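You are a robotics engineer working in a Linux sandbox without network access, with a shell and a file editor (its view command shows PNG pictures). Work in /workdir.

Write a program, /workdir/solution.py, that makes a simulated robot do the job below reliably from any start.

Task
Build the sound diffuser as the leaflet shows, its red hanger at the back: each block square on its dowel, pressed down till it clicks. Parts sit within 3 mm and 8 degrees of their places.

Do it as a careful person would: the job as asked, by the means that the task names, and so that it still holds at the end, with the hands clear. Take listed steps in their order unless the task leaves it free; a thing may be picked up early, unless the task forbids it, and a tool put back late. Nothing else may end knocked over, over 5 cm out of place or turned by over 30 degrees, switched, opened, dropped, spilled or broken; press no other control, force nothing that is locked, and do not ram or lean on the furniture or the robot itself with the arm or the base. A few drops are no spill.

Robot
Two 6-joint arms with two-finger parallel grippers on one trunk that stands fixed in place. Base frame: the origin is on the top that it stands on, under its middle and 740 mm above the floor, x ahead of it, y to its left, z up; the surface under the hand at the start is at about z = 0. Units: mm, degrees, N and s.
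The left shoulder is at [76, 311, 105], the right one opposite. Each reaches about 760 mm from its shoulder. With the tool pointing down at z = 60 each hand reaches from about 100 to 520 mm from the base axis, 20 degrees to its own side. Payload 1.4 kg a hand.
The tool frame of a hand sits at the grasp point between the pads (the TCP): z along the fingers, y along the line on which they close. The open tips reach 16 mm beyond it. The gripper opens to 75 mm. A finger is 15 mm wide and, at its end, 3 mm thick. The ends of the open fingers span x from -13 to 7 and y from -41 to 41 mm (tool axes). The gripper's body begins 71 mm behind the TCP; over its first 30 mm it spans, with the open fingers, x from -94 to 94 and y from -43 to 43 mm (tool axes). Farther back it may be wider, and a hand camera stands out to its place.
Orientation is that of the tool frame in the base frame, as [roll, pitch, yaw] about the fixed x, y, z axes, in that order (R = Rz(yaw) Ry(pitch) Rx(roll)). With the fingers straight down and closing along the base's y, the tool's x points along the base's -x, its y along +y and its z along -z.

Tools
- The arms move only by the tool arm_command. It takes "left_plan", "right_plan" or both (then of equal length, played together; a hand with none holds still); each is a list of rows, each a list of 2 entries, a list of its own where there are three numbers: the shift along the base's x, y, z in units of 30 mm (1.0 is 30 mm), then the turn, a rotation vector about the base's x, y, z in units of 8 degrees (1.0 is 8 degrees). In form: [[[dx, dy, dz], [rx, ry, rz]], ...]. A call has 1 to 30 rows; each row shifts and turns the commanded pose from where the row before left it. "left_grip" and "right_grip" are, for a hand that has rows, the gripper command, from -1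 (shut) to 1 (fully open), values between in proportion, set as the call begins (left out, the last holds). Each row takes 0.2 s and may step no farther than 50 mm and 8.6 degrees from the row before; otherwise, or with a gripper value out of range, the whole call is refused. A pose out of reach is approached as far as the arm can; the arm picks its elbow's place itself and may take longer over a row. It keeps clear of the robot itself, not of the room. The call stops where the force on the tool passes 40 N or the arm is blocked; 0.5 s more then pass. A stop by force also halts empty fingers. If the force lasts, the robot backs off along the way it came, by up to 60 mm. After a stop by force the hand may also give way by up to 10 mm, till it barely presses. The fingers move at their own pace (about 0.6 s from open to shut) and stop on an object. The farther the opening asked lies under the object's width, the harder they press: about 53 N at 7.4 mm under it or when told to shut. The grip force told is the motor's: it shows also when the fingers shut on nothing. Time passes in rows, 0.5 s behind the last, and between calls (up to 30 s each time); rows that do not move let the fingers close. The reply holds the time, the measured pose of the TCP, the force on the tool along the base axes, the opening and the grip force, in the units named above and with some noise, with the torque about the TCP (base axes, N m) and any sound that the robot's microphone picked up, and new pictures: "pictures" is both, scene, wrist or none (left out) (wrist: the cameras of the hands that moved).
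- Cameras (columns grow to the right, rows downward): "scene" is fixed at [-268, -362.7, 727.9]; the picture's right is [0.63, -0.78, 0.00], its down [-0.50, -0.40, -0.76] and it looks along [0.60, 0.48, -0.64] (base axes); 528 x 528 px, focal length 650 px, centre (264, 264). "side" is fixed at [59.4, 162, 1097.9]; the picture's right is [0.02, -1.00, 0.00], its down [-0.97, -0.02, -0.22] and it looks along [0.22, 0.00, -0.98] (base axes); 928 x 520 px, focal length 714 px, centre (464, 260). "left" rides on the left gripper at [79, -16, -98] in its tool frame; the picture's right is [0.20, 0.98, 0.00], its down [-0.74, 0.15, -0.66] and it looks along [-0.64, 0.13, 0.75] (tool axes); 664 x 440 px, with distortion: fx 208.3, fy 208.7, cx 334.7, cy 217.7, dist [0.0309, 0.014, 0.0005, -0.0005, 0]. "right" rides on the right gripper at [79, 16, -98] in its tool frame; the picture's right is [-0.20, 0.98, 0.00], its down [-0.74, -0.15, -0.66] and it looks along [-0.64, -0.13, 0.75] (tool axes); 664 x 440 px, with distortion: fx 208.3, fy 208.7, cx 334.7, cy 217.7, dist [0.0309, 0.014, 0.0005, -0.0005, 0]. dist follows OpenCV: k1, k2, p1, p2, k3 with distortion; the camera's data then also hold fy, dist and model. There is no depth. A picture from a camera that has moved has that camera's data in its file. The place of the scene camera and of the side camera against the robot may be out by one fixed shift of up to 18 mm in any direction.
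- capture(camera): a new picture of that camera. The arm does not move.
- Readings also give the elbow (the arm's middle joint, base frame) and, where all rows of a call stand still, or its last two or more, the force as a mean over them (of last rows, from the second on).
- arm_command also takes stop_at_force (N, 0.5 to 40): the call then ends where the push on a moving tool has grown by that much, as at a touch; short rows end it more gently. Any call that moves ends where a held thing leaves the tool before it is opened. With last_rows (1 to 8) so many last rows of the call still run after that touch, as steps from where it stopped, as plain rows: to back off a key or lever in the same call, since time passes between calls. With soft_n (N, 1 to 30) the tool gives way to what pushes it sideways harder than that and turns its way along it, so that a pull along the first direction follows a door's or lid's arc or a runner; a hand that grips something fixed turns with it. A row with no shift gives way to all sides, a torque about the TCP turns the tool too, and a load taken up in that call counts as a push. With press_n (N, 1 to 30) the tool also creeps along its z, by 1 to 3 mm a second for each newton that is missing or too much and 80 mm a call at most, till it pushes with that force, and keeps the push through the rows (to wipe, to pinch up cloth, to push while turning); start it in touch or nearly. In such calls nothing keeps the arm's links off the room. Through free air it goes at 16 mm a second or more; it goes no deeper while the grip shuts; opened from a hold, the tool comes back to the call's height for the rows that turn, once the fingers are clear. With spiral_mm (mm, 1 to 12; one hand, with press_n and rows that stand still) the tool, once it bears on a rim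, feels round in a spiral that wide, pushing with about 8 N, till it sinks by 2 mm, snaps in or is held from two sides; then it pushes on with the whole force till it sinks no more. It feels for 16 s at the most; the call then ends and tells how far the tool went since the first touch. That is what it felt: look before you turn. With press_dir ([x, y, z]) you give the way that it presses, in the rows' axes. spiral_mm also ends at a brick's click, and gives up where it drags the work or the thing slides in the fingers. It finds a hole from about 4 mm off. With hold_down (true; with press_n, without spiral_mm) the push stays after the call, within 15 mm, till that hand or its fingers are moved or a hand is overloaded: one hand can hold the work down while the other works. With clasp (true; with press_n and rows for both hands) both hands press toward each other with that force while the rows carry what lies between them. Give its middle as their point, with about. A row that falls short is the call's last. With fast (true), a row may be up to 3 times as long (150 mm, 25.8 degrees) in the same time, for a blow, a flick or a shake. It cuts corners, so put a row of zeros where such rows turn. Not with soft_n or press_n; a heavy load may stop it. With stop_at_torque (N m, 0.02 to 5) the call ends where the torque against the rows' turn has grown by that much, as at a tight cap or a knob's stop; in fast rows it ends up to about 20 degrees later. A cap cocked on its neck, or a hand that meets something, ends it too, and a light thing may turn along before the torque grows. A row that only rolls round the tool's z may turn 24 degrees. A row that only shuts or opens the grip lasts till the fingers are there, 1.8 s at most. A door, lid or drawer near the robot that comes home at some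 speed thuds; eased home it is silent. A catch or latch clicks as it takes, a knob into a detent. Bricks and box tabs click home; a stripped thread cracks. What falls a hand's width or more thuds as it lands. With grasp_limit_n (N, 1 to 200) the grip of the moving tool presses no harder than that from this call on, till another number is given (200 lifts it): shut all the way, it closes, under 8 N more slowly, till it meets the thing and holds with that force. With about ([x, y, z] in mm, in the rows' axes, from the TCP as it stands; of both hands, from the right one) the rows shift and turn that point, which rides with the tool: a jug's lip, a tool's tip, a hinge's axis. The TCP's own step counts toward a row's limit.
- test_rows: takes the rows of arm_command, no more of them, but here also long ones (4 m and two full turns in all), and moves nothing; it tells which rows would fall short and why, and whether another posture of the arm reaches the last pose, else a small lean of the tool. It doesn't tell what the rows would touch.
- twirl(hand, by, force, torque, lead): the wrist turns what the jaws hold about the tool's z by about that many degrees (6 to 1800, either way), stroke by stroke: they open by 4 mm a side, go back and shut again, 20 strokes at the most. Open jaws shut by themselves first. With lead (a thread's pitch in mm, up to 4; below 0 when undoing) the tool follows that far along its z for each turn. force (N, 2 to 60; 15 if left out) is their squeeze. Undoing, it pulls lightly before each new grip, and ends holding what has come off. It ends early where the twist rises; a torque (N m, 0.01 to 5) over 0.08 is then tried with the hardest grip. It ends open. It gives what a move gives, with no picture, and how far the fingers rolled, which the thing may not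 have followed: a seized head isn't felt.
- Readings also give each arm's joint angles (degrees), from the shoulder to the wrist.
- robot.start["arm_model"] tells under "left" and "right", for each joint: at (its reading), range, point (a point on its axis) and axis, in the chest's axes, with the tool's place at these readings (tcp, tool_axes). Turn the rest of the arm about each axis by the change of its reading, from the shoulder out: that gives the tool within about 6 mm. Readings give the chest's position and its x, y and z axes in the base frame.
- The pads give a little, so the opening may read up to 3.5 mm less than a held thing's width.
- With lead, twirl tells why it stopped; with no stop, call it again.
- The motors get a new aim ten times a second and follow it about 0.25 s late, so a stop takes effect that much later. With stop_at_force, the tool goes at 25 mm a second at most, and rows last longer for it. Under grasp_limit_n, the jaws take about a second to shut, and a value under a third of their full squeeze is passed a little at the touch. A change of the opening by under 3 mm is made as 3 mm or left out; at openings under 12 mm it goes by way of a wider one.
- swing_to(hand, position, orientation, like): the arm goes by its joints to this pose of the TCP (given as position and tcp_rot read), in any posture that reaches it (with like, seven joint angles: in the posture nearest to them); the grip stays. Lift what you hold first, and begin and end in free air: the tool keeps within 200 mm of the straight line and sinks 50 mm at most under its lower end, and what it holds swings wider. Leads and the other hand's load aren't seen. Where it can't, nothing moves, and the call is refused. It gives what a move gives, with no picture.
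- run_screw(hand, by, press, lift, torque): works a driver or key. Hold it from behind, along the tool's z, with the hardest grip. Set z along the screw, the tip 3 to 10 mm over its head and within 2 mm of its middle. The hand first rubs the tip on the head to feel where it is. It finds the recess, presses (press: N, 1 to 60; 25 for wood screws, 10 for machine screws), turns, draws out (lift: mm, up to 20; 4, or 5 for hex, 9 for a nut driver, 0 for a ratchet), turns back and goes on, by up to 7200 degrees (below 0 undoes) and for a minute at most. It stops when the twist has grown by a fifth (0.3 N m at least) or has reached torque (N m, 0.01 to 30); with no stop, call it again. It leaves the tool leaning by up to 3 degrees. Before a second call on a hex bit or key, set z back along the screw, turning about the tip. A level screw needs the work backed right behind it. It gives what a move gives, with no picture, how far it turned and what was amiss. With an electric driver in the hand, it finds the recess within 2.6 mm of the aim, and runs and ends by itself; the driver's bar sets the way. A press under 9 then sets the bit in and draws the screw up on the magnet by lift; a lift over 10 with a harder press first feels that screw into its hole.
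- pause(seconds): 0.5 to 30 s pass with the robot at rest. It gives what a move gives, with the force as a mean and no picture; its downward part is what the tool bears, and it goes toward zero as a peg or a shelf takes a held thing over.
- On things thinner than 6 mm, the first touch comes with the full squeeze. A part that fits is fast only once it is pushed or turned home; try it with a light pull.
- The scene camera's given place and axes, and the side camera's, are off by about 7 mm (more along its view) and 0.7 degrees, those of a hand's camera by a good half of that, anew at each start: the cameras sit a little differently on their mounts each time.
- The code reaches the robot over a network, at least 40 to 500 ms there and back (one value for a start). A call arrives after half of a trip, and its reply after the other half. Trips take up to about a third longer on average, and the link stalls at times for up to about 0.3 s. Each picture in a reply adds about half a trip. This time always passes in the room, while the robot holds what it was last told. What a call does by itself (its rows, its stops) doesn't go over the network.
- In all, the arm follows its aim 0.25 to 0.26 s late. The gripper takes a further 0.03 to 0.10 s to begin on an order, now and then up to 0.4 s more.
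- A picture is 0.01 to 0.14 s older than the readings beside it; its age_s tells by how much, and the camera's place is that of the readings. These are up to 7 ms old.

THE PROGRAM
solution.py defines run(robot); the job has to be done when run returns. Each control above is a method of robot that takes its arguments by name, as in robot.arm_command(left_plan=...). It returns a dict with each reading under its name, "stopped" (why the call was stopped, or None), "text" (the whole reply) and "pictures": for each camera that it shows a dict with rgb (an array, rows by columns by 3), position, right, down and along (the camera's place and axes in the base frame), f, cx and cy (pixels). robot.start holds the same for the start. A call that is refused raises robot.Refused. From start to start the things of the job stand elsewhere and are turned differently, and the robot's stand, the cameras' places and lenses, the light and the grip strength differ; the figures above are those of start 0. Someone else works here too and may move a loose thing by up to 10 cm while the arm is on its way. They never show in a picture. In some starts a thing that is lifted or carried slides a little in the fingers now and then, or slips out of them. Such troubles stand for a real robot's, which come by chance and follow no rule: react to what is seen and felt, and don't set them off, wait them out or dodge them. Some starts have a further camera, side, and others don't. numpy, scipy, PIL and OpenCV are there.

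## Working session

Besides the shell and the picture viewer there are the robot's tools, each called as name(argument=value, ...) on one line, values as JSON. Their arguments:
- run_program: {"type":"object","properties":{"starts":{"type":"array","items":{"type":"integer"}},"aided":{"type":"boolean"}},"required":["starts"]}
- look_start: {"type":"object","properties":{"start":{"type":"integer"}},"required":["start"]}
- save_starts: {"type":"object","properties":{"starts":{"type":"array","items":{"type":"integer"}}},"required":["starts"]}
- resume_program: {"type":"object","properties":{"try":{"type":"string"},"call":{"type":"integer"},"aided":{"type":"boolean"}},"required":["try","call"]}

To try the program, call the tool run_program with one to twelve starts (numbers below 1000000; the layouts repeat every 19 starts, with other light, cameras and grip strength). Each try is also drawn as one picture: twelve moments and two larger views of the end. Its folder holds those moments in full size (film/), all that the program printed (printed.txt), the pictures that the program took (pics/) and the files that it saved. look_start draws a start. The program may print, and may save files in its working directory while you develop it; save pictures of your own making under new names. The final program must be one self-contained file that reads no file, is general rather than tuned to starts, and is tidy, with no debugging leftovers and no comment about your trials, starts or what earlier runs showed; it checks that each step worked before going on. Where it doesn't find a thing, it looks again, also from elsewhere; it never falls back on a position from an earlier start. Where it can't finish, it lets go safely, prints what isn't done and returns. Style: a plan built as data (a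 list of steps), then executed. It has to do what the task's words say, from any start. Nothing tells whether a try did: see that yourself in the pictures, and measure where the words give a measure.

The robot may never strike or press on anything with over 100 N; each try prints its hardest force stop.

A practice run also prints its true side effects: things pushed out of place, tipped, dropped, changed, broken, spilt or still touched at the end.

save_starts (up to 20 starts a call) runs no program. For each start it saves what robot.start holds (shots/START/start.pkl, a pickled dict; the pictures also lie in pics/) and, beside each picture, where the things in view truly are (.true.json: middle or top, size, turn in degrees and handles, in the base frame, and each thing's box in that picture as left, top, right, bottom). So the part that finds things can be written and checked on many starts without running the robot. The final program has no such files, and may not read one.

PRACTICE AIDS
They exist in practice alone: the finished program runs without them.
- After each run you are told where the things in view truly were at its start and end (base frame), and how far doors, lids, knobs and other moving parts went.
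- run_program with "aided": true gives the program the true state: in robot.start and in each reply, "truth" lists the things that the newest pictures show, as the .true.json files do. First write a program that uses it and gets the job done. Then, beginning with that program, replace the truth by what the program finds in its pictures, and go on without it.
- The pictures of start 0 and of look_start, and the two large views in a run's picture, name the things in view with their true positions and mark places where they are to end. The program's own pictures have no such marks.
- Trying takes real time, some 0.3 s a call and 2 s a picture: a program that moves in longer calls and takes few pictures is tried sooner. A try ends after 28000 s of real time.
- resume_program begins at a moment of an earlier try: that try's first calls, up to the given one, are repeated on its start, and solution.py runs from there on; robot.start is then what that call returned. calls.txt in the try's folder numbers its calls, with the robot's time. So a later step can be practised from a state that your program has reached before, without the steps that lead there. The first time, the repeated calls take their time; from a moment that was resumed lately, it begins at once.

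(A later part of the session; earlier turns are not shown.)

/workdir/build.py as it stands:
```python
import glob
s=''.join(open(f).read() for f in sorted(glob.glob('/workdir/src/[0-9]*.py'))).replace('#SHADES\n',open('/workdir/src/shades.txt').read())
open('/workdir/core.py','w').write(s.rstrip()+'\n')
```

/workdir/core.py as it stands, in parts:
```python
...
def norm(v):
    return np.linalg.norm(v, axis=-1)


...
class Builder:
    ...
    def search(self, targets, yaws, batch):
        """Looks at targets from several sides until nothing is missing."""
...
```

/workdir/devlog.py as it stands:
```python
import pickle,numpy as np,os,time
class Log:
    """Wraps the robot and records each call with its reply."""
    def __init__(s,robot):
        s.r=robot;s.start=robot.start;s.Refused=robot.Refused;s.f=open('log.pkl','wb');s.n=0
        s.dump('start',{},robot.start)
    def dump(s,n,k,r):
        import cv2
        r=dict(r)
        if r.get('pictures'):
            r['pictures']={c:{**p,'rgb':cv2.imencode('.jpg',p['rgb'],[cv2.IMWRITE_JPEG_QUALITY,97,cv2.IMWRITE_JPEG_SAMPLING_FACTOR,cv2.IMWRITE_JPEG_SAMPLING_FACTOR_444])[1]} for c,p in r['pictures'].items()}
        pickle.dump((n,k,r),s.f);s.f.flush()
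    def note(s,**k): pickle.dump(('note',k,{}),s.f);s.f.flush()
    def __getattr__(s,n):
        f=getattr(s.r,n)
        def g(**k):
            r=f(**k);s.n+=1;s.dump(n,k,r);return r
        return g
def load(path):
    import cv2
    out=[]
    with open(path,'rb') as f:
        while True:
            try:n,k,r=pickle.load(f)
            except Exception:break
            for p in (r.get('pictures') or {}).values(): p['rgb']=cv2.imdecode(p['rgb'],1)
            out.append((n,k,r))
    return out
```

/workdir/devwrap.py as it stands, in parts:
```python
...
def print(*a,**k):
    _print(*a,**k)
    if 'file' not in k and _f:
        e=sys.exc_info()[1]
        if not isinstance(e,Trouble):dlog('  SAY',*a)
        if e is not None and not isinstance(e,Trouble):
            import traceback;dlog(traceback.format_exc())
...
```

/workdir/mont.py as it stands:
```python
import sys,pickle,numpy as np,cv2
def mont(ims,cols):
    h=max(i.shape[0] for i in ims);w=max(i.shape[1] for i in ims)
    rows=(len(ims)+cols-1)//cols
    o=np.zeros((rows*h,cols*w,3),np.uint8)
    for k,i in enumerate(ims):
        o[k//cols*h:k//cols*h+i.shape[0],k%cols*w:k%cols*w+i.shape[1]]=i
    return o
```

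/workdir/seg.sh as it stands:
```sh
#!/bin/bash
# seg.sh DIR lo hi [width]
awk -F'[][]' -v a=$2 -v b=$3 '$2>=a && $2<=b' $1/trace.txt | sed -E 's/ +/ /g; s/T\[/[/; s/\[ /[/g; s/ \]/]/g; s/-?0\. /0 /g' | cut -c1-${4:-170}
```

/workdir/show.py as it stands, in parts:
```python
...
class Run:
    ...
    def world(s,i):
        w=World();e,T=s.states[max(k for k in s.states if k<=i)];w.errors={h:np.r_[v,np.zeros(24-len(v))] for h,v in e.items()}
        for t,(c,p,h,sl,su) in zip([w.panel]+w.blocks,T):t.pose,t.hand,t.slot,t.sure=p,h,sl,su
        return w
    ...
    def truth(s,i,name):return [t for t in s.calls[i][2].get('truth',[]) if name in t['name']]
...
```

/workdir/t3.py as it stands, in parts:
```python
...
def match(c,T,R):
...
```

```bash
cd /workdir && export OMP_NUM_THREADS=1 && cat src/4_blocks.py && python3 - <<'EOF'
from show import *
R=Run('runs/021_start17')
for i in (208,209,210,211,216,218,220,222,223,232,234,242,263,298,300,378,387,390,399):
    print(i,R.calls[i][0],[(t['name'][:6],t.get('middle'),t.get('size'),t.get('turn')) for t in R.truth(i,'orange') if (t['middle'][1]<-300 or (abs(t['middle'][0]-172)<15 and abs(t['middle'][1]-45)<25))])
EOF
```

```text
# ------------------------------------------------------------------------------ finding the blocks

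TRAY_TOP = 6.0


class Search:
    """Rates poses of a block by how well its outline fits what no known block accounts for."""

    def __init__(self, world, views, colour):
        self.views, self.colour, self.maps, self.rng = views, colour, [], world.rng
        for view in views:
            own, table, paper, wood = (view.shows[m] / np.float32(255) for m in (colour, "table", "paper", "wood"))
            unknown, nearness = own.copy(), np.float32(view.clear == 0) / 40
            for block in world.blocks:
                pose = world.block_pose(block, view)
                if pose is None:
                    continue
                corners = apply(inv(view.pose) @ pose, CORNERS * (block_half(block.colour) + 2))
                if corners[:, 2].min() > 10:
                    mask = np.zeros(own.shape, np.uint8)
                    fill(mask, view.pixels(corners))
                    nearness = np.maximum(nearness, mask / np.float32(norm(corners.mean(0)) + 20))
                    unknown *= 1 - mask * (block.colour == colour)
            ground = table + paper + wood * (0.3 if colour == "cream" else 1)
            self.maps.append(cv2.GaussianBlur(shares(np.dstack([unknown, own, ground, 1 - 40 * nearness])), (0, 0), 1.2))

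    def rate(self, poses, depth):
        if len(poses) > 2000:
            return np.concatenate([self.rate(part, depth) for part in np.array_split(poses, 2)])
        edges = block_edges(self.colour, 4 * depth + 2).astype(np.float32)
        first, second = edges[:, 3:6], edges[:, 6:9]
        total, seen = np.zeros(len(poses)), np.zeros(len(poses))
        for view, maps in zip(self.views, self.maps):
            distance = norm(poses[:, :3, 3] - view.pose[:3, 3])
            weight = np.exp(-(distance / 430) ** 4)
            eye = apply(inv(poses), view.pose[None, :3, 3])[:, 0]
            outline = (eye @ first.T > (edges[:, :3] * first).sum(1)) != (eye @ second.T > (edges[:, :3] * second).sum(1))
            outline &= (weight > 0.05)[:, None]
            if not outline.any():
                continue
            to_camera = (inv(view.pose) @ poses).astype(np.float32)
            inner, outer = (sample(maps, view.pixels(apply(to_camera, edges[:, :3] + s * depth * (first + second))[outline]))
                            for s in (-1, 1))
            rows = np.nonzero(outline)[0]
            clear = (inner[:, 3] > 1 - 40 / distance[rows]) & (outer[:, 3] > 0.5)
            weight = weight * 2 / len(edges)
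            total += weight * np.bincount(rows, clear * (inner[:, 0] * (1 - outer[:, 1]) - inner[:, 2]), len(poses))
            seen += weight * np.bincount(rows, clear, len(poses))
        return total / (seen + 0.15) - 0.15 * (self.colour == "cream") * (abs(poses[:, 2, 2]) < 0.7)

    def places(self, room, level, least):
        """Points at this level over the table where the views agree on the colour, the leaflet's drawings aside."""
        allowed = (room.to_leaflet > 8) & (room.to_edge > 6)
        points = room.grid[allowed] + Z * level
        shown = sum(sample(maps, view.project(points)) * view.sees(points)[:, None]
                    * np.exp(-(norm(points - view.pose[:3, 3])[:, None] / 430) ** 4)
                    for view, maps in zip(self.views, self.maps))
        share = np.zeros(allowed.shape, np.float32)
        share[allowed] = shown[:, 0] / (shown[:, 0] + shown[:, 2] + 0.1 + 0.3 * (shown[:, 3] - shown[:, :3:2].sum(1)).clip(0))
        return points[cv2.blur(share, (5, 5))[allowed] > least]

    def ranked(self, poses):
        return poses[np.argsort(-self.rate(poses, 5.0))] if len(poses) else poses

    def resting(self, room):
        """Standing and lying poses, the likeliest first."""
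        ways = ((HEIGHT[self.colour], spin(2, np.arange(0, 90, 15))), (WIDTH, spin(2, np.arange(0, 180, 12)) @ spin(1, 90)))
        return self.ranked(np.concatenate([rigid(self.places(room, (height + TRAY_TOP) / 2, 0.5)[::2, None], turns).reshape(-1, 4, 4)
                                           for height, turns in ways]))

    def tumbled(self, room, count=12000):
        """Poses at any slant, on an edge or on top of other things, the likeliest first."""
        points = np.concatenate([self.places(room, level, 0.6) for level in range(20, 130, 8)])
        if not len(points):
            return np.zeros((0, 4, 4))
        return self.ranked(rigid(self.rng.choice(points, count), Rotation.random(count, self.rng).as_matrix()))

    def refine(self, pose, doubt):
        centre, mean, shape = pose[:3, 3], np.zeros(6), np.diag(np.square(doubt))
        for depth in (5.0, 4.0, 3.0, 3.0, 3.0):
            draws = self.rng.multivariate_normal(mean, shape, 160)
            best = draws[np.argsort(-self.rate(about(draws, centre) @ pose, depth))[:16]]
            mean, shape = best.mean(0), 0.3 * shape + 0.7 * np.cov(best.T)
        return about(mean, centre) @ pose

    def best(self, room, poses):
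        """The score and the pose of the best of these poses; those that sink into things or lack support count less."""
        if not len(poses):
            return 0.0, None
        poses = np.array(poses)
        points = apply(poses, block_edges(self.colour)[:, :3])
        touch = np.min([box_distance(points, *box).min(1) for box in room.obstacles(lost=False)], 0)
        level, slant = points[..., 2].min(1), np.degrees(np.arccos(np.minimum(abs(poses[:, 2, :3]).max(1), 1)))
        loose = np.minimum(touch - 8, np.maximum(2 * slant - 20, level - 12))
        scores = self.rate(poses, 3.0) - 0.02 * (np.clip(loose, 0, 12) + np.maximum(-4 - np.minimum(touch, level), 0))
        return scores.max(), poses[scores.argmax()]


def overlap(pose, colour, others):
    """Which of the other blocks' poses reach well into this block."""
    inside = np.array([[0, 0, z] for z in np.linspace(-1, 1, 5)]) * (block_half(colour)[2] - 15)
    return box_distance(apply(others, inside), pose, block_half(colour)).min(1) < 9


def support(views, pose, colour):
    """The height of what a block rests on, the table or a tray, and the doubt of it."""
    around = apply(pose, CORNERS * (block_half(colour) + 4)) * (1, 1, 0)
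    table, wood = (sum(sample(v.shows[m], v.project(around)) * v.sees(around) * (norm(around - v.pose[:3, 3]) < 450)
                       for v in views) for m in ("table", "wood"))
    if (table > 2 * wood).all():
        return 0.0, 0.4
    if (wood > 2 * table).all():
        return TRAY_TOP, 0.7
    return TRAY_TOP / 2, 3.0


def rivals(pose, colour):
    """The pose, and for a block that is nearly a cube the other ways of resting that look much like it."""
    turns = rigid(R=[np.eye(3), spin(0, 90), spin(1, 90)])
    return pose @ turns[:3 if abs(HEIGHT[colour] - WIDTH) <= 10 else 1]


def detect_blocks(room, views):
    """Gives rough poses to missing blocks that the views show; returns those blocks."""
    world, found = room.world, []
    for colour in HEIGHT:
        missing = [b for b in world.missing() if b.colour == colour]
        guesses = Search(world, views, colour).resting(room) if missing else ()
        for block in missing:
            search = Search(world, views, colour)
            score, pose = search.best(room, [search.refine(rival, [4, 4, 2, 0.01, 0.01, 8])
                                             for guess in search.ranked(guesses[:600])[:1] for rival in rivals(guess, colour)])
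            slanted = (0.0, None)
            if block.last is not None or score < 0.3:
                _, rough = search.best(room, [search.refine(guess, [5, 5, 6, 14, 14, 14]) for guess in search.tumbled(room)[:8]])
                if rough is not None:
                    slanted = search.best(room, [search.refine(rival, [3, 3, 4, 6, 6, 6]) for rival in rivals(rough, colour)])
            if slanted[0] > max(score + 0.06, 0.4):
                pose, doubt = slanted[1], [4, 4, 4, 5, 5, 5]
            elif score > 0.3:
                level, unsure = support(views, pose, colour)
                pose[2, 3], doubt = abs(pose[2, :3]) @ block_half(colour) + level, [5, 5, unsure, unsure, unsure, 6]
            else:
                break
            world.reset(block, pose @ rigid(R=spin(0, 180 * (pose[2, 2] < -0.5))), doubt)
            block.sure = 0.0
            found.append(block)
            guesses = guesses[~overlap(pose, colour, guesses)]
    return foundTraceback (most recent call last):
  File "<stdin>", line 4, in <module>
KeyError: 'middle'
```

```bash
cd /workdir && export OMP_NUM_THREADS=1 && python3 - <<'EOF'
from show import *
R=Run('runs/021_start17')
print(R.truth(209,'orange')[:1])
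for i in (208,209,211,216,218,220,223,232,234,242,263,298,300,378,387,390,399):
    o=[]
    for t in R.truth(i,'orange'):
        p=t.get('middle') or t.get('top') or t.get('position') or t.get('center')
        if p is None: p=[v for k,v in t.items() if isinstance(v,list) and len(v)==3][0]
        if (p[1]<-300 or (abs(p[0]-172)<15 and abs(p[1]-45)<25)):o.append({k:v for k,v in t.items() if k not in('name','box','boxes')})
    print(i,R.calls[i][0],str(o)[:200])
EOF
cat src/3_world.py
```

```text
[{'name': 'orange diffuser block', 'centre': [373.0, -169.0, 26.0], 'size': [40.0, 40.0, 50.0], 'yaw': -26.0, 'tilt': 90, 'foot_top_z': [6.0, 46.0]}]
208 arm_command [{'centre': [425.0, -355.0, 20.0], 'size': [40.0, 40.0, 50.0], 'yaw': 17.0, 'tilt': 90, 'foot_top_z': [0.0, 40.0]}]
209 capture [{'centre': [425.0, -355.0, 20.0], 'size': [40.0, 40.0, 50.0], 'yaw': 17.0, 'tilt': 90, 'foot_top_z': [0.0, 40.0]}]
211 capture [{'centre': [425.0, -355.0, 20.0], 'size': [40.0, 40.0, 50.0], 'yaw': 17.0, 'tilt': 90, 'foot_top_z': [0.0, 40.0]}]
216 arm_command [{'centre': [425.0, -355.0, 20.0], 'size': [40.0, 40.0, 50.0], 'yaw': 17.0, 'tilt': 90, 'foot_top_z': [0.0, 40.0]}]
218 arm_command [{'centre': [425.0, -355.0, 20.0], 'size': [40.0, 40.0, 50.0], 'yaw': 17.0, 'tilt': 90, 'foot_top_z': [0.0, 40.0]}]
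220 capture [{'centre': [425.0, -355.0, 20.0], 'size': [40.0, 40.0, 50.0], 'yaw': 17.0, 'tilt': 90, 'foot_top_z': [0.0, 40.0]}]
223 capture [{'centre': [425.0, -355.0, 20.0], 'size': [40.0, 40.0, 50.0], 'yaw': 17.0, 'tilt': 90, 'foot_top_z': [0.0, 40.0]}]
232 capture [{'centre': [425.0, -355.0, 20.0], 'size': [40.0, 40.0, 50.0], 'yaw': 17.0, 'tilt': 90, 'foot_top_z': [0.0, 40.0]}]
234 capture [{'centre': [425.0, -355.0, 20.0], 'size': [40.0, 40.0, 50.0], 'yaw': 17.0, 'tilt': 90, 'foot_top_z': [0.0, 40.0]}]
242 capture []
263 capture [{'centre': [185.0, 49.0, 20.0], 'size': [40.0, 40.0, 50.0], 'yaw': 135.0, 'tilt': 90, 'foot_top_z': [0.0, 40.0]}]
298 arm_command [{'centre': [185.0, 49.0, 20.0], 'size': [40.0, 40.0, 50.0], 'yaw': 135.0, 'tilt': 90, 'foot_top_z': [0.0, 40.0]}]
300 arm_command [{'centre': [185.0, 49.0, 20.0], 'size': [40.0, 40.0, 50.0], 'yaw': 135.0, 'tilt': 90, 'foot_top_z': [0.0, 40.0]}]
378 capture [{'centre': [182.0, 36.0, 20.0], 'size': [40.0, 40.0, 50.0], 'yaw': 92.0, 'tilt': 90, 'foot_top_z': [0.0, 40.0]}]
387 capture [{'centre': [182.0, 36.0, 20.0], 'size': [40.0, 40.0, 50.0], 'yaw': 92.0, 'tilt': 90, 'foot_top_z': [0.0, 40.0]}]
390 capture [{'centre': [182.0, 36.0, 20.0], 'size': [40.0, 40.0, 50.0], 'yaw': 92.0, 'tilt': 90, 'foot_top_z': [0.0, 40.0]}]
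399 capture [{'centre': [182.0, 36.0, 20.0], 'size': [40.0, 40.0, 50.0], 'yaw': 92.0, 'tilt': 90, 'foot_top_z': [0.0, 40.0]}]
# ------------------------------------------------------------------------------- what is where

FINGER_TIPS = np.array([[7.0, 38.8, 16.0], [7.0, -38.8, 16.0]])
WORK_AREA = np.array([[110.0, -470.0], [560.0, 790.0]])
ARM_DOUBT = [1.2, 1.2, 1.2, 2.5, 2.5, 3.0] + [4.0] * 3 + [0.4] * 3  # joint offsets, camera mount
PLAY = [0.15, 0.12, 0.15, 0.2, 0.2, 0.2]  # what changes in the joints from one pose to the next
BASE_DOUBT = [8.0, 3.0, 3.0, 0.4, 0.6, 0.0]
ARM_SAG = np.eye(24)[1] - np.eye(24)[22]  # the shoulder hangs a degree low, the foot leans a degree back


class Thing:
    """The panel or a block. A block's z runs from its hole to its top."""

    def __init__(self, colour, index):
        self.colour, self.span = colour, slice(index, index + 6)
        self.pose = None  # in the base frame; in the tool's frame while a hand holds it
        self.hand = self.slot = None
        self.home = False  # pressed down on its dowel
        self.checked = False  # a picture has shown it there
        self.origin = None  # where it was picked up
        self.sure = 0.0  # the evidence that the hole is at -z
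        self.last = None  # where it was when it got lost
        self.alarms = 0  # how often a look has cast doubt on its place
        self.misses = 0  # how often it has failed to go onto a dowel
        self.askew = False  # its place between the fingers is known only roughly


def lever(point, axes, centre):
    """Turns a twist about point, given in axes, into a twist about centre in the base frame."""
    M = np.kron(np.eye(2), axes)
    M[:3, 3:] = np.radians(np.cross(axes.T, centre - point)).T
    return M


class World:
    """A Kalman filter over the arms' errors and the poses of the panel and the blocks."""

    def __init__(self):
        self.panel = Thing("wood", 48)
        colours = [colour for row in LEAFLET for colour in row]
        self.blocks = [Thing(colour, 54 + 6 * i) for i, colour in enumerate(colours)]
        self.arm = {hand: 24 * i for i, hand in enumerate(HANDS)}
        self.errors = {hand: ARM_SAG.copy() for hand in HANDS}
        self.cov = np.diag(np.square((ARM_DOUBT + PLAY + BASE_DOUBT) * 2 + [1.0] * 114))
        self.rng = np.random.default_rng(0)

    def offset(self, hand):
        return self.errors[hand][:6] + self.errors[hand][12:18]

    def base(self, hand):
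        return about(self.errors[hand][18:], BASE[hand][:3, 3]) @ BASE[hand]

    def tool(self, hand, q):
        return fk(self.base(hand), q + self.offset(hand))

    def mount(self, hand):
        return about(self.errors[hand][6:12], MOUNT[hand][:3, 3]) @ MOUNT[hand]

    def place_view(self, view):
        view.place(self.tool(view.hand, view.q), self.mount(view.hand))

    def loose(self):
        return [b for b in self.blocks if b.pose is not None and b.slot is None and b.hand is None]

    def missing(self):
        return [b for b in self.blocks if b.pose is None and b.slot is None]

    def lost(self):
        return [t for t in [self.panel] + self.blocks if t.pose is None and t.slot is None and t.last is not None]

    def held(self, hand):
        return next((b for b in self.blocks if b.hand == hand), None)

    def seated(self):
        return {b.slot: b for b in self.blocks if b.slot is not None}

    def seat(self, slot):
        """A block's pose on the panel, in the panel's frame."""
        return rigid(slot_place(slot) + Z * (FLOOR + HEIGHT[LEAFLET[slot[0]][slot[1]]] / 2))

    def on_dowel(self, block, slot):
        """Whether a block that seems loose has slid down the dowel of a free slot of its colour."""
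        if block.slot is not None or slot in self.seated() or LEAFLET[slot[0]][slot[1]] != block.colour:
            return False
        pose = inv(self.panel.pose @ self.seat(slot)) @ block.pose
        return norm(pose[:3, 3]) < 7 and abs(pose[2, 2]) > 0.99 and abs(wrap(heading(pose), 90)) < 6

    def located(self, thing, view):
        return self.tool(view.hand, view.q) @ thing.pose if thing.hand else thing.pose

    def block_pose(self, block, view):
        """Where a block is while the view is taken; None if that isn't known."""
        if block.slot is not None:
            return None if self.panel.pose is None else self.panel.pose @ self.seat(block.slot)
        return self.located(block, view) if block.hand in (None, view.hand) else None

    def panel_boxes(self, pose):
        return [(pose @ rigid(Z * (FLOOR + UNDERSIDE) / 2), np.r_[PANEL_HALF, (FLOOR - UNDERSIDE) / 2])] + [
            (pose @ self.seat(slot), block_half(b.colour)) for slot, b in self.seated().items()]

    def boxes(self, view):
        """All that may hide something from the view."""
        boxes = [] if self.panel.pose is None else self.panel_boxes(self.panel.pose)
        blocks = self.loose() + [b for b in self.blocks if b.hand == view.hand]
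        return boxes + [(self.located(b, view), block_half(b.colour)) for b in blocks]

    def shape(self, thing):
        if thing is not self.panel:
            return block_edges(thing.colour)
        return np.vstack([panel_edges()] + [moved_edges(self.seat(slot), block_edges(b.colour, 8.0))
                                            for slot, b in self.seated().items()])

    def shown(self, view, thing):
        edges = moved_edges(self.located(thing, view), self.shape(thing))
        return visible_edges(view, edges, self.boxes(view))

    def reset(self, thing, pose, doubt):
        """Gives a thing a new pose that owes nothing to earlier pictures."""
        thing.pose = pose
        self.restart(thing.span, doubt)

    def lose(self, thing, where):
        thing.pose = thing.hand = thing.slot = None
        thing.last, thing.checked = where * (1, 1, 0), False

    def restart(self, span, doubt):
        self.cov[span], self.cov[:, span] = 0, 0
        self.cov[span, span] = np.diag(np.square(doubt))

    def loosen(self, thing, doubt):
        self.cov[thing.span, thing.span] += np.diag(np.square(doubt))

    def forget_play(self, hand, scale):
        self.errors[hand][12:18] = 0
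        self.restart(slice(self.arm[hand] + 12, self.arm[hand] + 18), scale * np.array(PLAY))

    def shift(self, step):
        for hand, start in self.arm.items():
            self.errors[hand] += step[start:start + 24]
        for thing in [self.panel] + self.blocks:
            if thing.pose is not None:
                thing.pose = about(step[thing.span], thing.pose[:3, 3]) @ thing.pose

    def sensitivity(self, view, thing, centre):
        """How the thing (None: the room) twists about centre, against the camera, with each unknown."""
        S, start = np.zeros((6, len(self.cov))), self.arm[view.hand]
        axes = self.tool(view.hand, view.q)[:3, :3]
        S[:, start + 6:start + 12] = -lever(view.pose[:3, 3], axes, centre)
        if thing is not None:
            S[:, thing.span] = lever(self.located(thing, view)[:3, 3], axes if thing.hand else np.eye(3), centre)
        if thing is None or not thing.hand:
            base = self.base(view.hand)
            S[:, start:start + 6] = S[:, start + 12:start + 18] = -joint_twists(base, view.q + self.offset(view.hand), centre)
            S[:, start + 18:start + 24] = -lever(base[:3, 3], np.eye(3), centre)
        return S

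    def constrain(self, H, residual, sigma):
        gain = self.cov @ H.T @ np.linalg.inv(H @ self.cov @ H.T + np.diag(np.square(sigma)))
        self.shift(gain @ residual)
        self.cov = self.cov - gain @ H @ self.cov

    def learn_mount(self, views):
        """Ties the camera's place on the hand to where it sees the fingertips."""
        view, seen = views[0], finger_tips(views)

        def tips(error):
            mount = about(error, MOUNT[view.hand][:3, 3]) @ MOUNT[view.hand]
            return view.pixels(apply(inv(mount), FINGER_TIPS)).ravel()

        error, start = self.errors[view.hand][6:12], self.arm[view.hand] + 6
        if seen is None or abs(norm(seen[0] - seen[1]) / norm(np.subtract(*tips(error).reshape(2, 2))) - 1) > 0.12:
            return
        H = np.zeros((4, len(self.cov)))
        H[:, start:start + 6] = np.transpose([tips(error + e) - tips(error) for e in np.eye(6)])
        self.constrain(H, seen.ravel() - tips(error), [0.8] * 4)

    def coarse_step(self, view, things, whose):
        """A wide search for the twist of things, ascribed to one of them or (None) to the camera."""
        self.place_view(view)
        edges = [e[outline] for e, outline in (self.shown(view, thing) for thing in things)]
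        if sum(map(len, edges)) < 12:
            return np.zeros(len(self.cov))
        edges = np.vstack(edges)
        centre = np.median(edges[:, :3], axis=0)
        S = self.sensitivity(view, whose, centre)
        spread = S @ self.cov @ S.T + 1e-3 * np.eye(6)
        step = self.cov @ S.T @ np.linalg.solve(spread, seek([(view, edges)], centre, 2 * spread, self.rng))
        self.shift(step)
        return step

    def absorb(self, view, things, sought=(), play=1.0):
        """Fits things to the view and takes in what it tells; the sought ones may be farther off."""
        self.forget_play(view.hand, play)
        step = np.zeros(len(self.cov))
        steady = [t for t in things if t not in sought and not t.hand]
        if steady:
            step += self.coarse_step(view, steady, None)
        for thing in sought:
            step += self.coarse_step(view, [thing], thing)
        for reach in (4.0, 3.0, 2.0, 2.0):
            self.place_view(view)
            A, b = np.zeros_like(self.cov), np.zeros(len(step))
            for thing in things:
                edges, outline = self.shown(view, thing)
                if len(edges) < 6:
                    continue
                offset, gradient, worth = match_edges(view, edges, outline, reach)
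                centre = edges[:, :3].mean(0)
                J = np.hstack([gradient, np.radians(np.cross(edges[:, :3] - centre, gradient))])
                weight = worth / (1 + (offset * 3 / reach) ** 2) / np.maximum(1, 0.8 * norm(gradient)) ** 2
                S = self.sensitivity(view, thing, centre)
                A += S.T @ (J.T * weight) @ J @ S
                b += S.T @ (J.T * weight) @ offset
            posterior = np.linalg.solve(np.eye(len(step)) + self.cov @ A, self.cov)
            better = posterior @ (b + A @ step)
            self.shift(better - step)
            step = better
        self.cov = (posterior + posterior.T) / 2
        self.place_view(view)

    def agreement(self, view, thing):
        """How many points of the thing's outline the view should show, and the share that it does."""
        edges, outline = self.shown(view, thing)
        if outline.sum() < 6:
            return 0, 0.0
        offset, _, worth = match_edges(view, edges[outline], outline[outline], 2.0)
        return int(outline.sum()), float(np.mean((abs(offset) < 1.3) & (worth > 0.08)))

    def overall(self, view, things):
        """The share of the outlines that the view shows as expected, a held block aside."""
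        counts, parts = np.reshape([self.agreement(view, thing) for thing in things if not thing.hand], (-1, 2)).T
        return (counts @ parts + 10) / (counts.sum() + 10)

    def distance(self, view, thing):
        return norm(self.located(thing, view)[:3, 3] - view.pose[:3, 3])

    def contradicted(self, view, thing):
        count, share = self.agreement(view, thing)
        near = self.distance(view, thing) < (400 if thing is self.panel else 300)
        return near and count >= 12 and share < 0.55

    def observe(self, view, sought=()):
        """Takes in a view. Gives the things that it doesn't show where they were, nor near by."""
        self.place_view(view)
        blocks, load = [b for b in self.loose() if self.distance(view, b) < 450], self.held(view.hand)
        if load:
            slid = slide_seen(view, self.mount(view.hand), load.pose, load.colour)
            if slid is not None:
                load.pose, load.askew = slid, True
            self.loosen(load, [0.4, 0, 0.4, 0, 0.3, 0])
            blocks += [load] * (not load.askew)
        things = blocks + [self.panel] * (self.panel.pose is not None)
        before = self.state()
        self.absorb(view, things, sought)
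        fit, state, play = self.overall(view, things), self.state(), 1.0
        if fit < 0.75:
            self.restore(before)
            self.absorb(view, things, sought, 5.0)
            if self.overall(view, things) > fit + 0.08:
                play = 5.0
            else:
                self.restore(state)
                self.place_view(view)
        odd = [thing for thing in things if thing is not load and self.contradicted(view, thing)]
        if odd:
            self.restore(before)
            self.absorb(view, [t for t in things if t not in odd], [t for t in sought if t not in odd], play)
        gone = [thing for thing in odd if not self.refit(view, thing)]
        for block in blocks:
            if block not in gone:
                self.read_hole(view, block)
        return gone

    def refit(self, view, thing):
        """Seeks a thing that has shifted a little."""
        before, best = self.state(), (0.7, None)
        for scale in (0.3, 1, 1):
            self.loosen(thing, scale * np.array((10, 10, 0, 0, 0, 10)))
            (count, share), state = self.trial(view, thing)
            self.restore(before)
            if count >= 10 and share > best[0]:
                best = share, state
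            if best[0] > 0.85:
                break
        self.restore(best[1] or before)
        self.place_view(view)
        return best[1] is not None

    def read_hole(self, view, block):
        """Weighs which end of the block has the hole, and turns its frame round if it is the other."""
        bottom, top = (hole_evidence(view, face, block.colour, self.boxes(view))
                       for face in end_faces(self.located(block, view), block.colour))
        block.sure = min(block.sure + bottom - top, 6.0)
        if block.sure < 0:
            block.pose, block.sure = block.pose @ rigid(R=spin(0, 180)), -block.sure

    def colour_seen(self, view, block):
        """The share of a block's upper face that shows its colour; NaN if that is out of sight."""
        pose, half = self.block_pose(block, view), block_half(block.colour)
        up = np.eye(3)[abs(pose[2, :3]).argmax()]
        inside = np.stack(np.meshgrid(*[np.linspace(-0.7, 0.7, 4)] * 3), -1).reshape(-1, 3)
        points = apply(pose, (inside * (1 - up) + up * np.sign(pose[2, :3])) * half)
        points = points[view.sees(points) & ~hidden(points, view.pose[:3, 3], self.boxes(view))]
        return sample(view.shows[block.colour], view.project(points)).mean() if len(points) > 32 else np.nan

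    def panel_guesses(self, views, count=4):
        """Poses at which the views show a board of the panel's size with a red hanger."""
        cell = 4.0
        xs, ys = (np.arange(low - 150, high + 150, cell) for low, high in WORK_AREA.T)
        grid = np.stack([*np.meshgrid(xs, ys), np.full((len(ys), len(xs)), FLOOR)], -1)
        pixels = [view.project(grid) for view in views]
        seen = [sample(view.clear, p) * np.exp(-(norm(grid - view.pose[:3, 3]) / 330) ** 4) for view, p in zip(views, pixels)]
        top = {m: (sum(sample(v.shows[m], p) * s for v, p, s in zip(views, pixels, seen))
                   / (sum(seen) + 0.02)).astype(np.float32) for m in MATERIALS}
        solid = top["wood"] + bool(self.seated()) * sum(top[colour] for colour in HEIGHT)
        offsets = np.stack(np.meshgrid(*[np.arange(-44, 45) * cell] * 2), -1)
        scores = []
        yaws = np.arange(0, 360, 6)
        for yaw in yaws:
            local = offsets @ spin(2, yaw)[:2, :2]
            edge = (abs(local) - PANEL_HALF).max(-1)
            hanger = (abs(local - HANGER.mean(0)[:2]) < (34, 22)).all(-1)
            parts = ((solid - top["table"], edge < -4), (top["table"] - solid, (edge > 6) & (edge < 24)),
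                     (2 * top["red"], hanger))
            scores.append(sum(cv2.filter2D(image, -1, (part / part.sum()).astype(np.float32)) for image, part in parts))
        scores, guesses = np.array(scores), []
        for _ in range(count):
            k, j, i = np.unravel_index(scores.argmax(), scores.shape)
            guesses.append(rigid((xs[i], ys[j], 0), spin(2, yaws[k])))
            scores[abs(wrap(yaws - yaws[k])) < 30, max(j - 10, 0):j + 11, max(i - 10, 0):i + 11] = -9
        return guesses

    def trial(self, view, thing):
        """Tries to fit the thing to the view; gives its agreement and the state that would result."""
        before = self.state()
        self.absorb(view, [thing], [thing])
        result = self.agreement(view, thing), self.state()
        self.restore(before)
        return result

    def state(self):
        things = [self.panel] + self.blocks
        return self.cov.copy(), {hand: e.copy() for hand, e in self.errors.items()}, [t.pose for t in things]

    def restore(self, state):
        self.cov, self.errors = state[0].copy(), {hand: e.copy() for hand, e in state[1].items()}
        for thing, pose in zip([self.panel] + self.blocks, state[2]):
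            thing.pose = pose

    def lock_on(self, views, tries=3):
        """The best fit of the panel among the views nearest to it, as its worth and its state."""
        def size(view):
            self.place_view(view)
            edges, outline = self.shown(view, self.panel)
            return (1 / norm(edges[outline, :3] - view.pose[:3, 3])).sum()

        results = [self.trial(view, self.panel) for view in sorted(views, key=size, reverse=True)[:tries]]
        return max(((share * min(count / 80, 1), state) for (count, share), state in results), key=lambda r: r[0])

    def find_panel(self, views):
        for view in views:
            self.place_view(view)
        results = []
        for guess in self.panel_guesses(views):
            self.reset(self.panel, guess, [12, 12, 0.1, 0.03, 0.03, 4])
            worth, state = self.lock_on(views, 2)
            before = self.state()
            self.restore(state)
            results.append((worth * min(1, 0.4 + self.hanger_seen(views)), state))
            self.restore(before)
            if results[-1][0] > 0.75:
                break
        worth, state = max(results, key=lambda r: r[0])
        if worth < 0.55:
            self.panel.pose = None
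            return False
        self.restore(state)
        return True

    def hanger_seen(self, views):
        """The share of red where the hanger should show; 1 if it is nowhere in sight."""
        points = apply(self.panel.pose, HANGER.mean(0) + np.array([[x, y, 2] for x in (-13, 13) for y in (0, 7)]))
        shares = []
        for view in views:
            self.place_view(view)
            if (view.sees(points) & ~hidden(points, view.pose[:3, 3], self.boxes(view))).all():
                shares.append(sample(view.shows["red"], view.project(points)).mean())
        return max(shares, default=1.0)

    def calibrate(self, views):
        """Learns an arm's errors from its views of the panel, the nearest first."""
        worth, state = self.lock_on(views)
        if worth < 0.5:
            return False
        self.restore(state)
        for view in sorted(views, key=lambda v: norm(v.pose[:2, 3] - self.panel.pose[:2, 3])):
            (count, share), state = self.trial(view, self.panel)
            if count > 40 and share > 0.6:
                self.restore(state)
        return True
```

```bash
cd /workdir && export OMP_NUM_THREADS=1 && python3 show.py runs/021_start17 1.0 211r 211c 211 378r 378c 378 220r 220c 220 && echo ok; ./seg.sh runs/021_start17 206 234 170 | grep look
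```

```text
ok
[209] look right wood:0/0.00[0 0 0 0 0 0.] orange:44/1.00[41.8 -40.5 0 -0.1 0 -1.2] blue:29/0.14[0 0.1 0 0 0 -0.] GONE blue#9|[361. -90.7 41.4]s6.0
[211] look right wood:0/0.00[0 0 0 0 0 -0.] orange:52/0.48[-0.8 -2.3 0 0.2 0.1 -0.3] blue:54/0.50[0 0 0 0 0 -0.] GONE blue#4|[427.7 -233.7 40.8]s6.0
[215] look right wood:0/0.00[0 0 0 0 0 0.] 
[217] look right wood:0/0.00[0 0 0 0 0 0.] 
[220] look right wood:6/1.00[0.3 0 0 0 0 0.] 
[223] look right wood:0/0.00[0 0 0 0 0 0.] orange:52/0.15[0 0 0 0 0 0.] GONE orange#6|[414.2 -359. 25.3]s6.0
[227] look right wood:0/0.00[0 0 0 0 0 0.] 
[229] look right wood:0/0.00[0 0 0 0 0 0.] 
[232] look right wood:42/0.81[-0.5 -1. 0 0 0 0.2] 
[234] look right wood:0/0.00[-0.1 -0.2 0 0 0 -0.] orange:52/0.77[0.2 -0.9 -2.9 -1. -0.2 0.7] 
```

View /workdir/tmp/a.png

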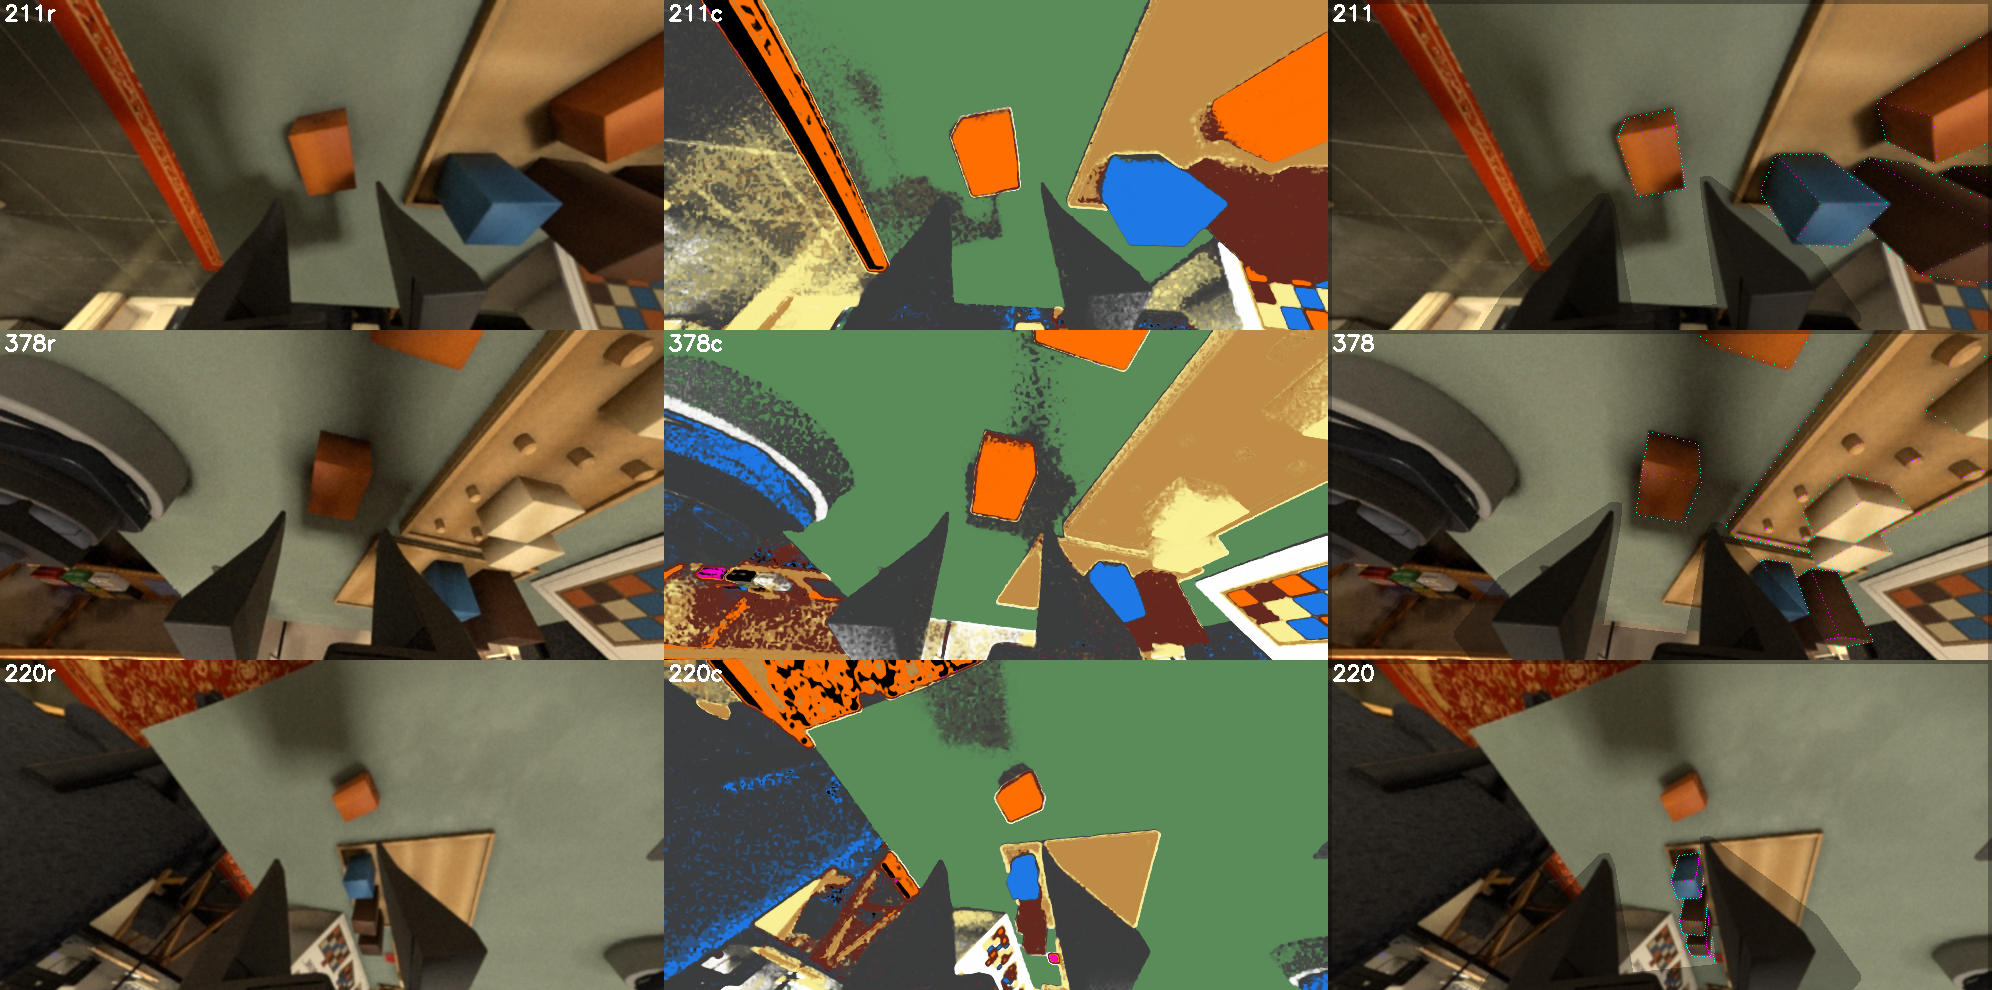

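```bash
cd /workdir && export OMP_NUM_THREADS=1 && cat > t60.py <<'EOF'
from show import *
import re,glob
for d in sorted(glob.glob('runs/01[67]_*')+glob.glob('runs/021_*')):
    L=open(d+'/trace.txt').read().split('\n');ev=[]
    for k,l in enumerate(L):
        if "TROUBLE" in l and "rest as" in l:
            pk=[x for x in L[:k] if '] pick' in x][-1];lk=L[k-1]
            ev.append((int(re.match(r'\[(\d+)',l)[1]),pk,lk))
    if not ev:continue
    R=Run(d)
    for i,pk,lk in ev:
        m=re.search(r'pick (\w+)#(\d+)(.)\[([^\]]*)\]',pk);p=np.array(m[4].split(),float)
        T=R.truth(i,m[1]);t=min(T,key=lambda t:norm(np.array(t['centre'])-p)) if T else {}
        P=R.truth(i,'panel');w=R.world(i)
        print(d[5:],i,m[1],m[3],p,'true',t.get('centre'),'tilt',t.get('tilt'),re.search(m[1]+r':\d+/[\d.]+',lk)[0],re.search(r'wood:\d+/[\d.]+',lk)[0])
EOF
python3 t60.py
```

```text
017_start12 272 orange _ [261.8  38.6  27.2] true [258.0, 35.0, 26.0] tilt 75 orange:52/0.42 wood:143/0.72
021_start17 211 orange _ [ 412.7 -358.9   19.7] true [425.0, -355.0, 20.0] tilt 90 orange:52/0.48 wood:0/0.00
021_start17 223 orange | [ 414.2 -359.    25.3] true [425.0, -355.0, 20.0] tilt 90 orange:52/0.15 wood:0/0.00
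021_start17 378 orange | [172.2  41.1  25. ] true [182.0, 36.0, 20.0] tilt 90 orange:52/0.50 wood:110/0.75
021_start17 390 orange | [172.   37.3  23.9] true [182.0, 36.0, 20.0] tilt 90 orange:52/0.31 wood:146/0.48
021_start18 326 orange | [183.4 147.3  25. ] true [180.0, 148.0, 25.0] tilt 0 orange:52/0.50 wood:171/0.78
021_start4 173 cream | [282.9 365.9  21.4] true [291.0, 365.0, 21.0] tilt 0 cream:44/0.34 wood:109/0.62
021_start7 701 blue | [318.7 412.4  41. ] true [321.0, 408.0, 41.0] tilt 0 blue:60/0.63 wood:11/1.00
```

```bash
cd /workdir && export OMP_NUM_THREADS=1 && ls t*.py | tr '\n' ' '; echo; cat dv.py; grep -l "detect_blocks\|\.find(" t*.py | tr '\n' ' '; grep -c "\] find" runs/01[0-7]_*/trace.txt runs/021_*/trace.txt 2>/dev/null | tr '\n' ' ' | sed 's/runs\///g; s/\/trace.txt//g'
```

```text
t1.py t10.py t11.py t12.py t13.py t14.py t15.py t16.py t17.py t18.py t19.py t2.py t20.py t21.py t22.py t23.py t24.py t25.py t26.py t27.py t28.py t29.py t3.py t30.py t31.py t32.py t33.py t34.py t35.py t36.py t37.py t38.py t39.py t4.py t40.py t41.py t42.py t43.py t44.py t45.py t46.py t47.py t48.py t49.py t5.py t50.py t51.py t52.py t53.py t54.py t55.py t6.py t60.py t7.py t8.py t9.py truth.py 
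import subprocess;subprocess.run(['python3','/workdir/build.py'])
from core import *
from devlog import load
from mont import mont
import glob,time,sys,pickle
np.set_printoptions(precision=1,suppress=True,linewidth=200)
def read_pose(r,h): return rigid(r[h+'_position'],Rotation.from_euler('xyz',r[h+'_tcp_rot'],degrees=True).as_matrix())
def views_of(L,n=16):
    V=[];white={}
    for _,k,r in L[1:]:
        for h,p in r.get('pictures',{}).items():
            if h in HANDS and len(V)<n:
                v=View(p,h,ik(BASE[h],read_pose(r,h)),r[h+'_gripper_width'],white.get(h));white[h]=v.white;v.rgb=p['rgb'];V.append(v)
    return V
def overlay(w,v,things=None,s=1,gain=1.4):
    im=cv2.resize(np.clip(v.image[:,:,::-1]*gain*(.7+.3*(v.clear[...,None]>0)),0,255).astype('u1'),None,fx=s,fy=s)
    for t in things or [w.panel]+w.loose()+[b for b in w.blocks if b.hand==v.hand]:
        if t.pose is None:continue
        e,o=w.shown(v,t)
        for u,k in zip(v.project(e[:,:3]),o):cv2.circle(im,tuple(np.round((u+.5)*s-.5).astype(int)),int(s>1),(255,255,0) if k else (255,0,255),-1)
    return im
PAL=dict(table=(90,140,90),paper=(255,255,255),cream=(150,240,250),wood=(70,140,190),brown=(30,40,100),orange=(0,110,255),blue=(230,120,30),red=(200,0,255),dark=(60,60,60))
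def classes(v): return sum(v.shows[m][...,None]/255*np.array(PAL.get(m,(0,0,0))) for m in MATERIALS).astype('u1')
t10.py t13.py t25.py t45.py t46.py 011_start0:11 011_start18:9 013_start0:11 013_start18:1 013_start4:1 013_start7:1 015_start0:24 015_start1:1 015_start18:1 015_start2:1 015_start3:22 015_start7:4 016_start0:5 016_start10:1 016_start5:2 016_start6:2 016_start8:7 016_start9:1 017_start10:5 017_start11:3 017_start12:4 017_start13:1 017_start14:1 017_start15:3 017_start16:1 017_start9:2 021_start1:1 021_start14:1 021_start17:6 021_start18:2 021_start2:1 021_start3:1 021_start4:2 021_start7:5 
```

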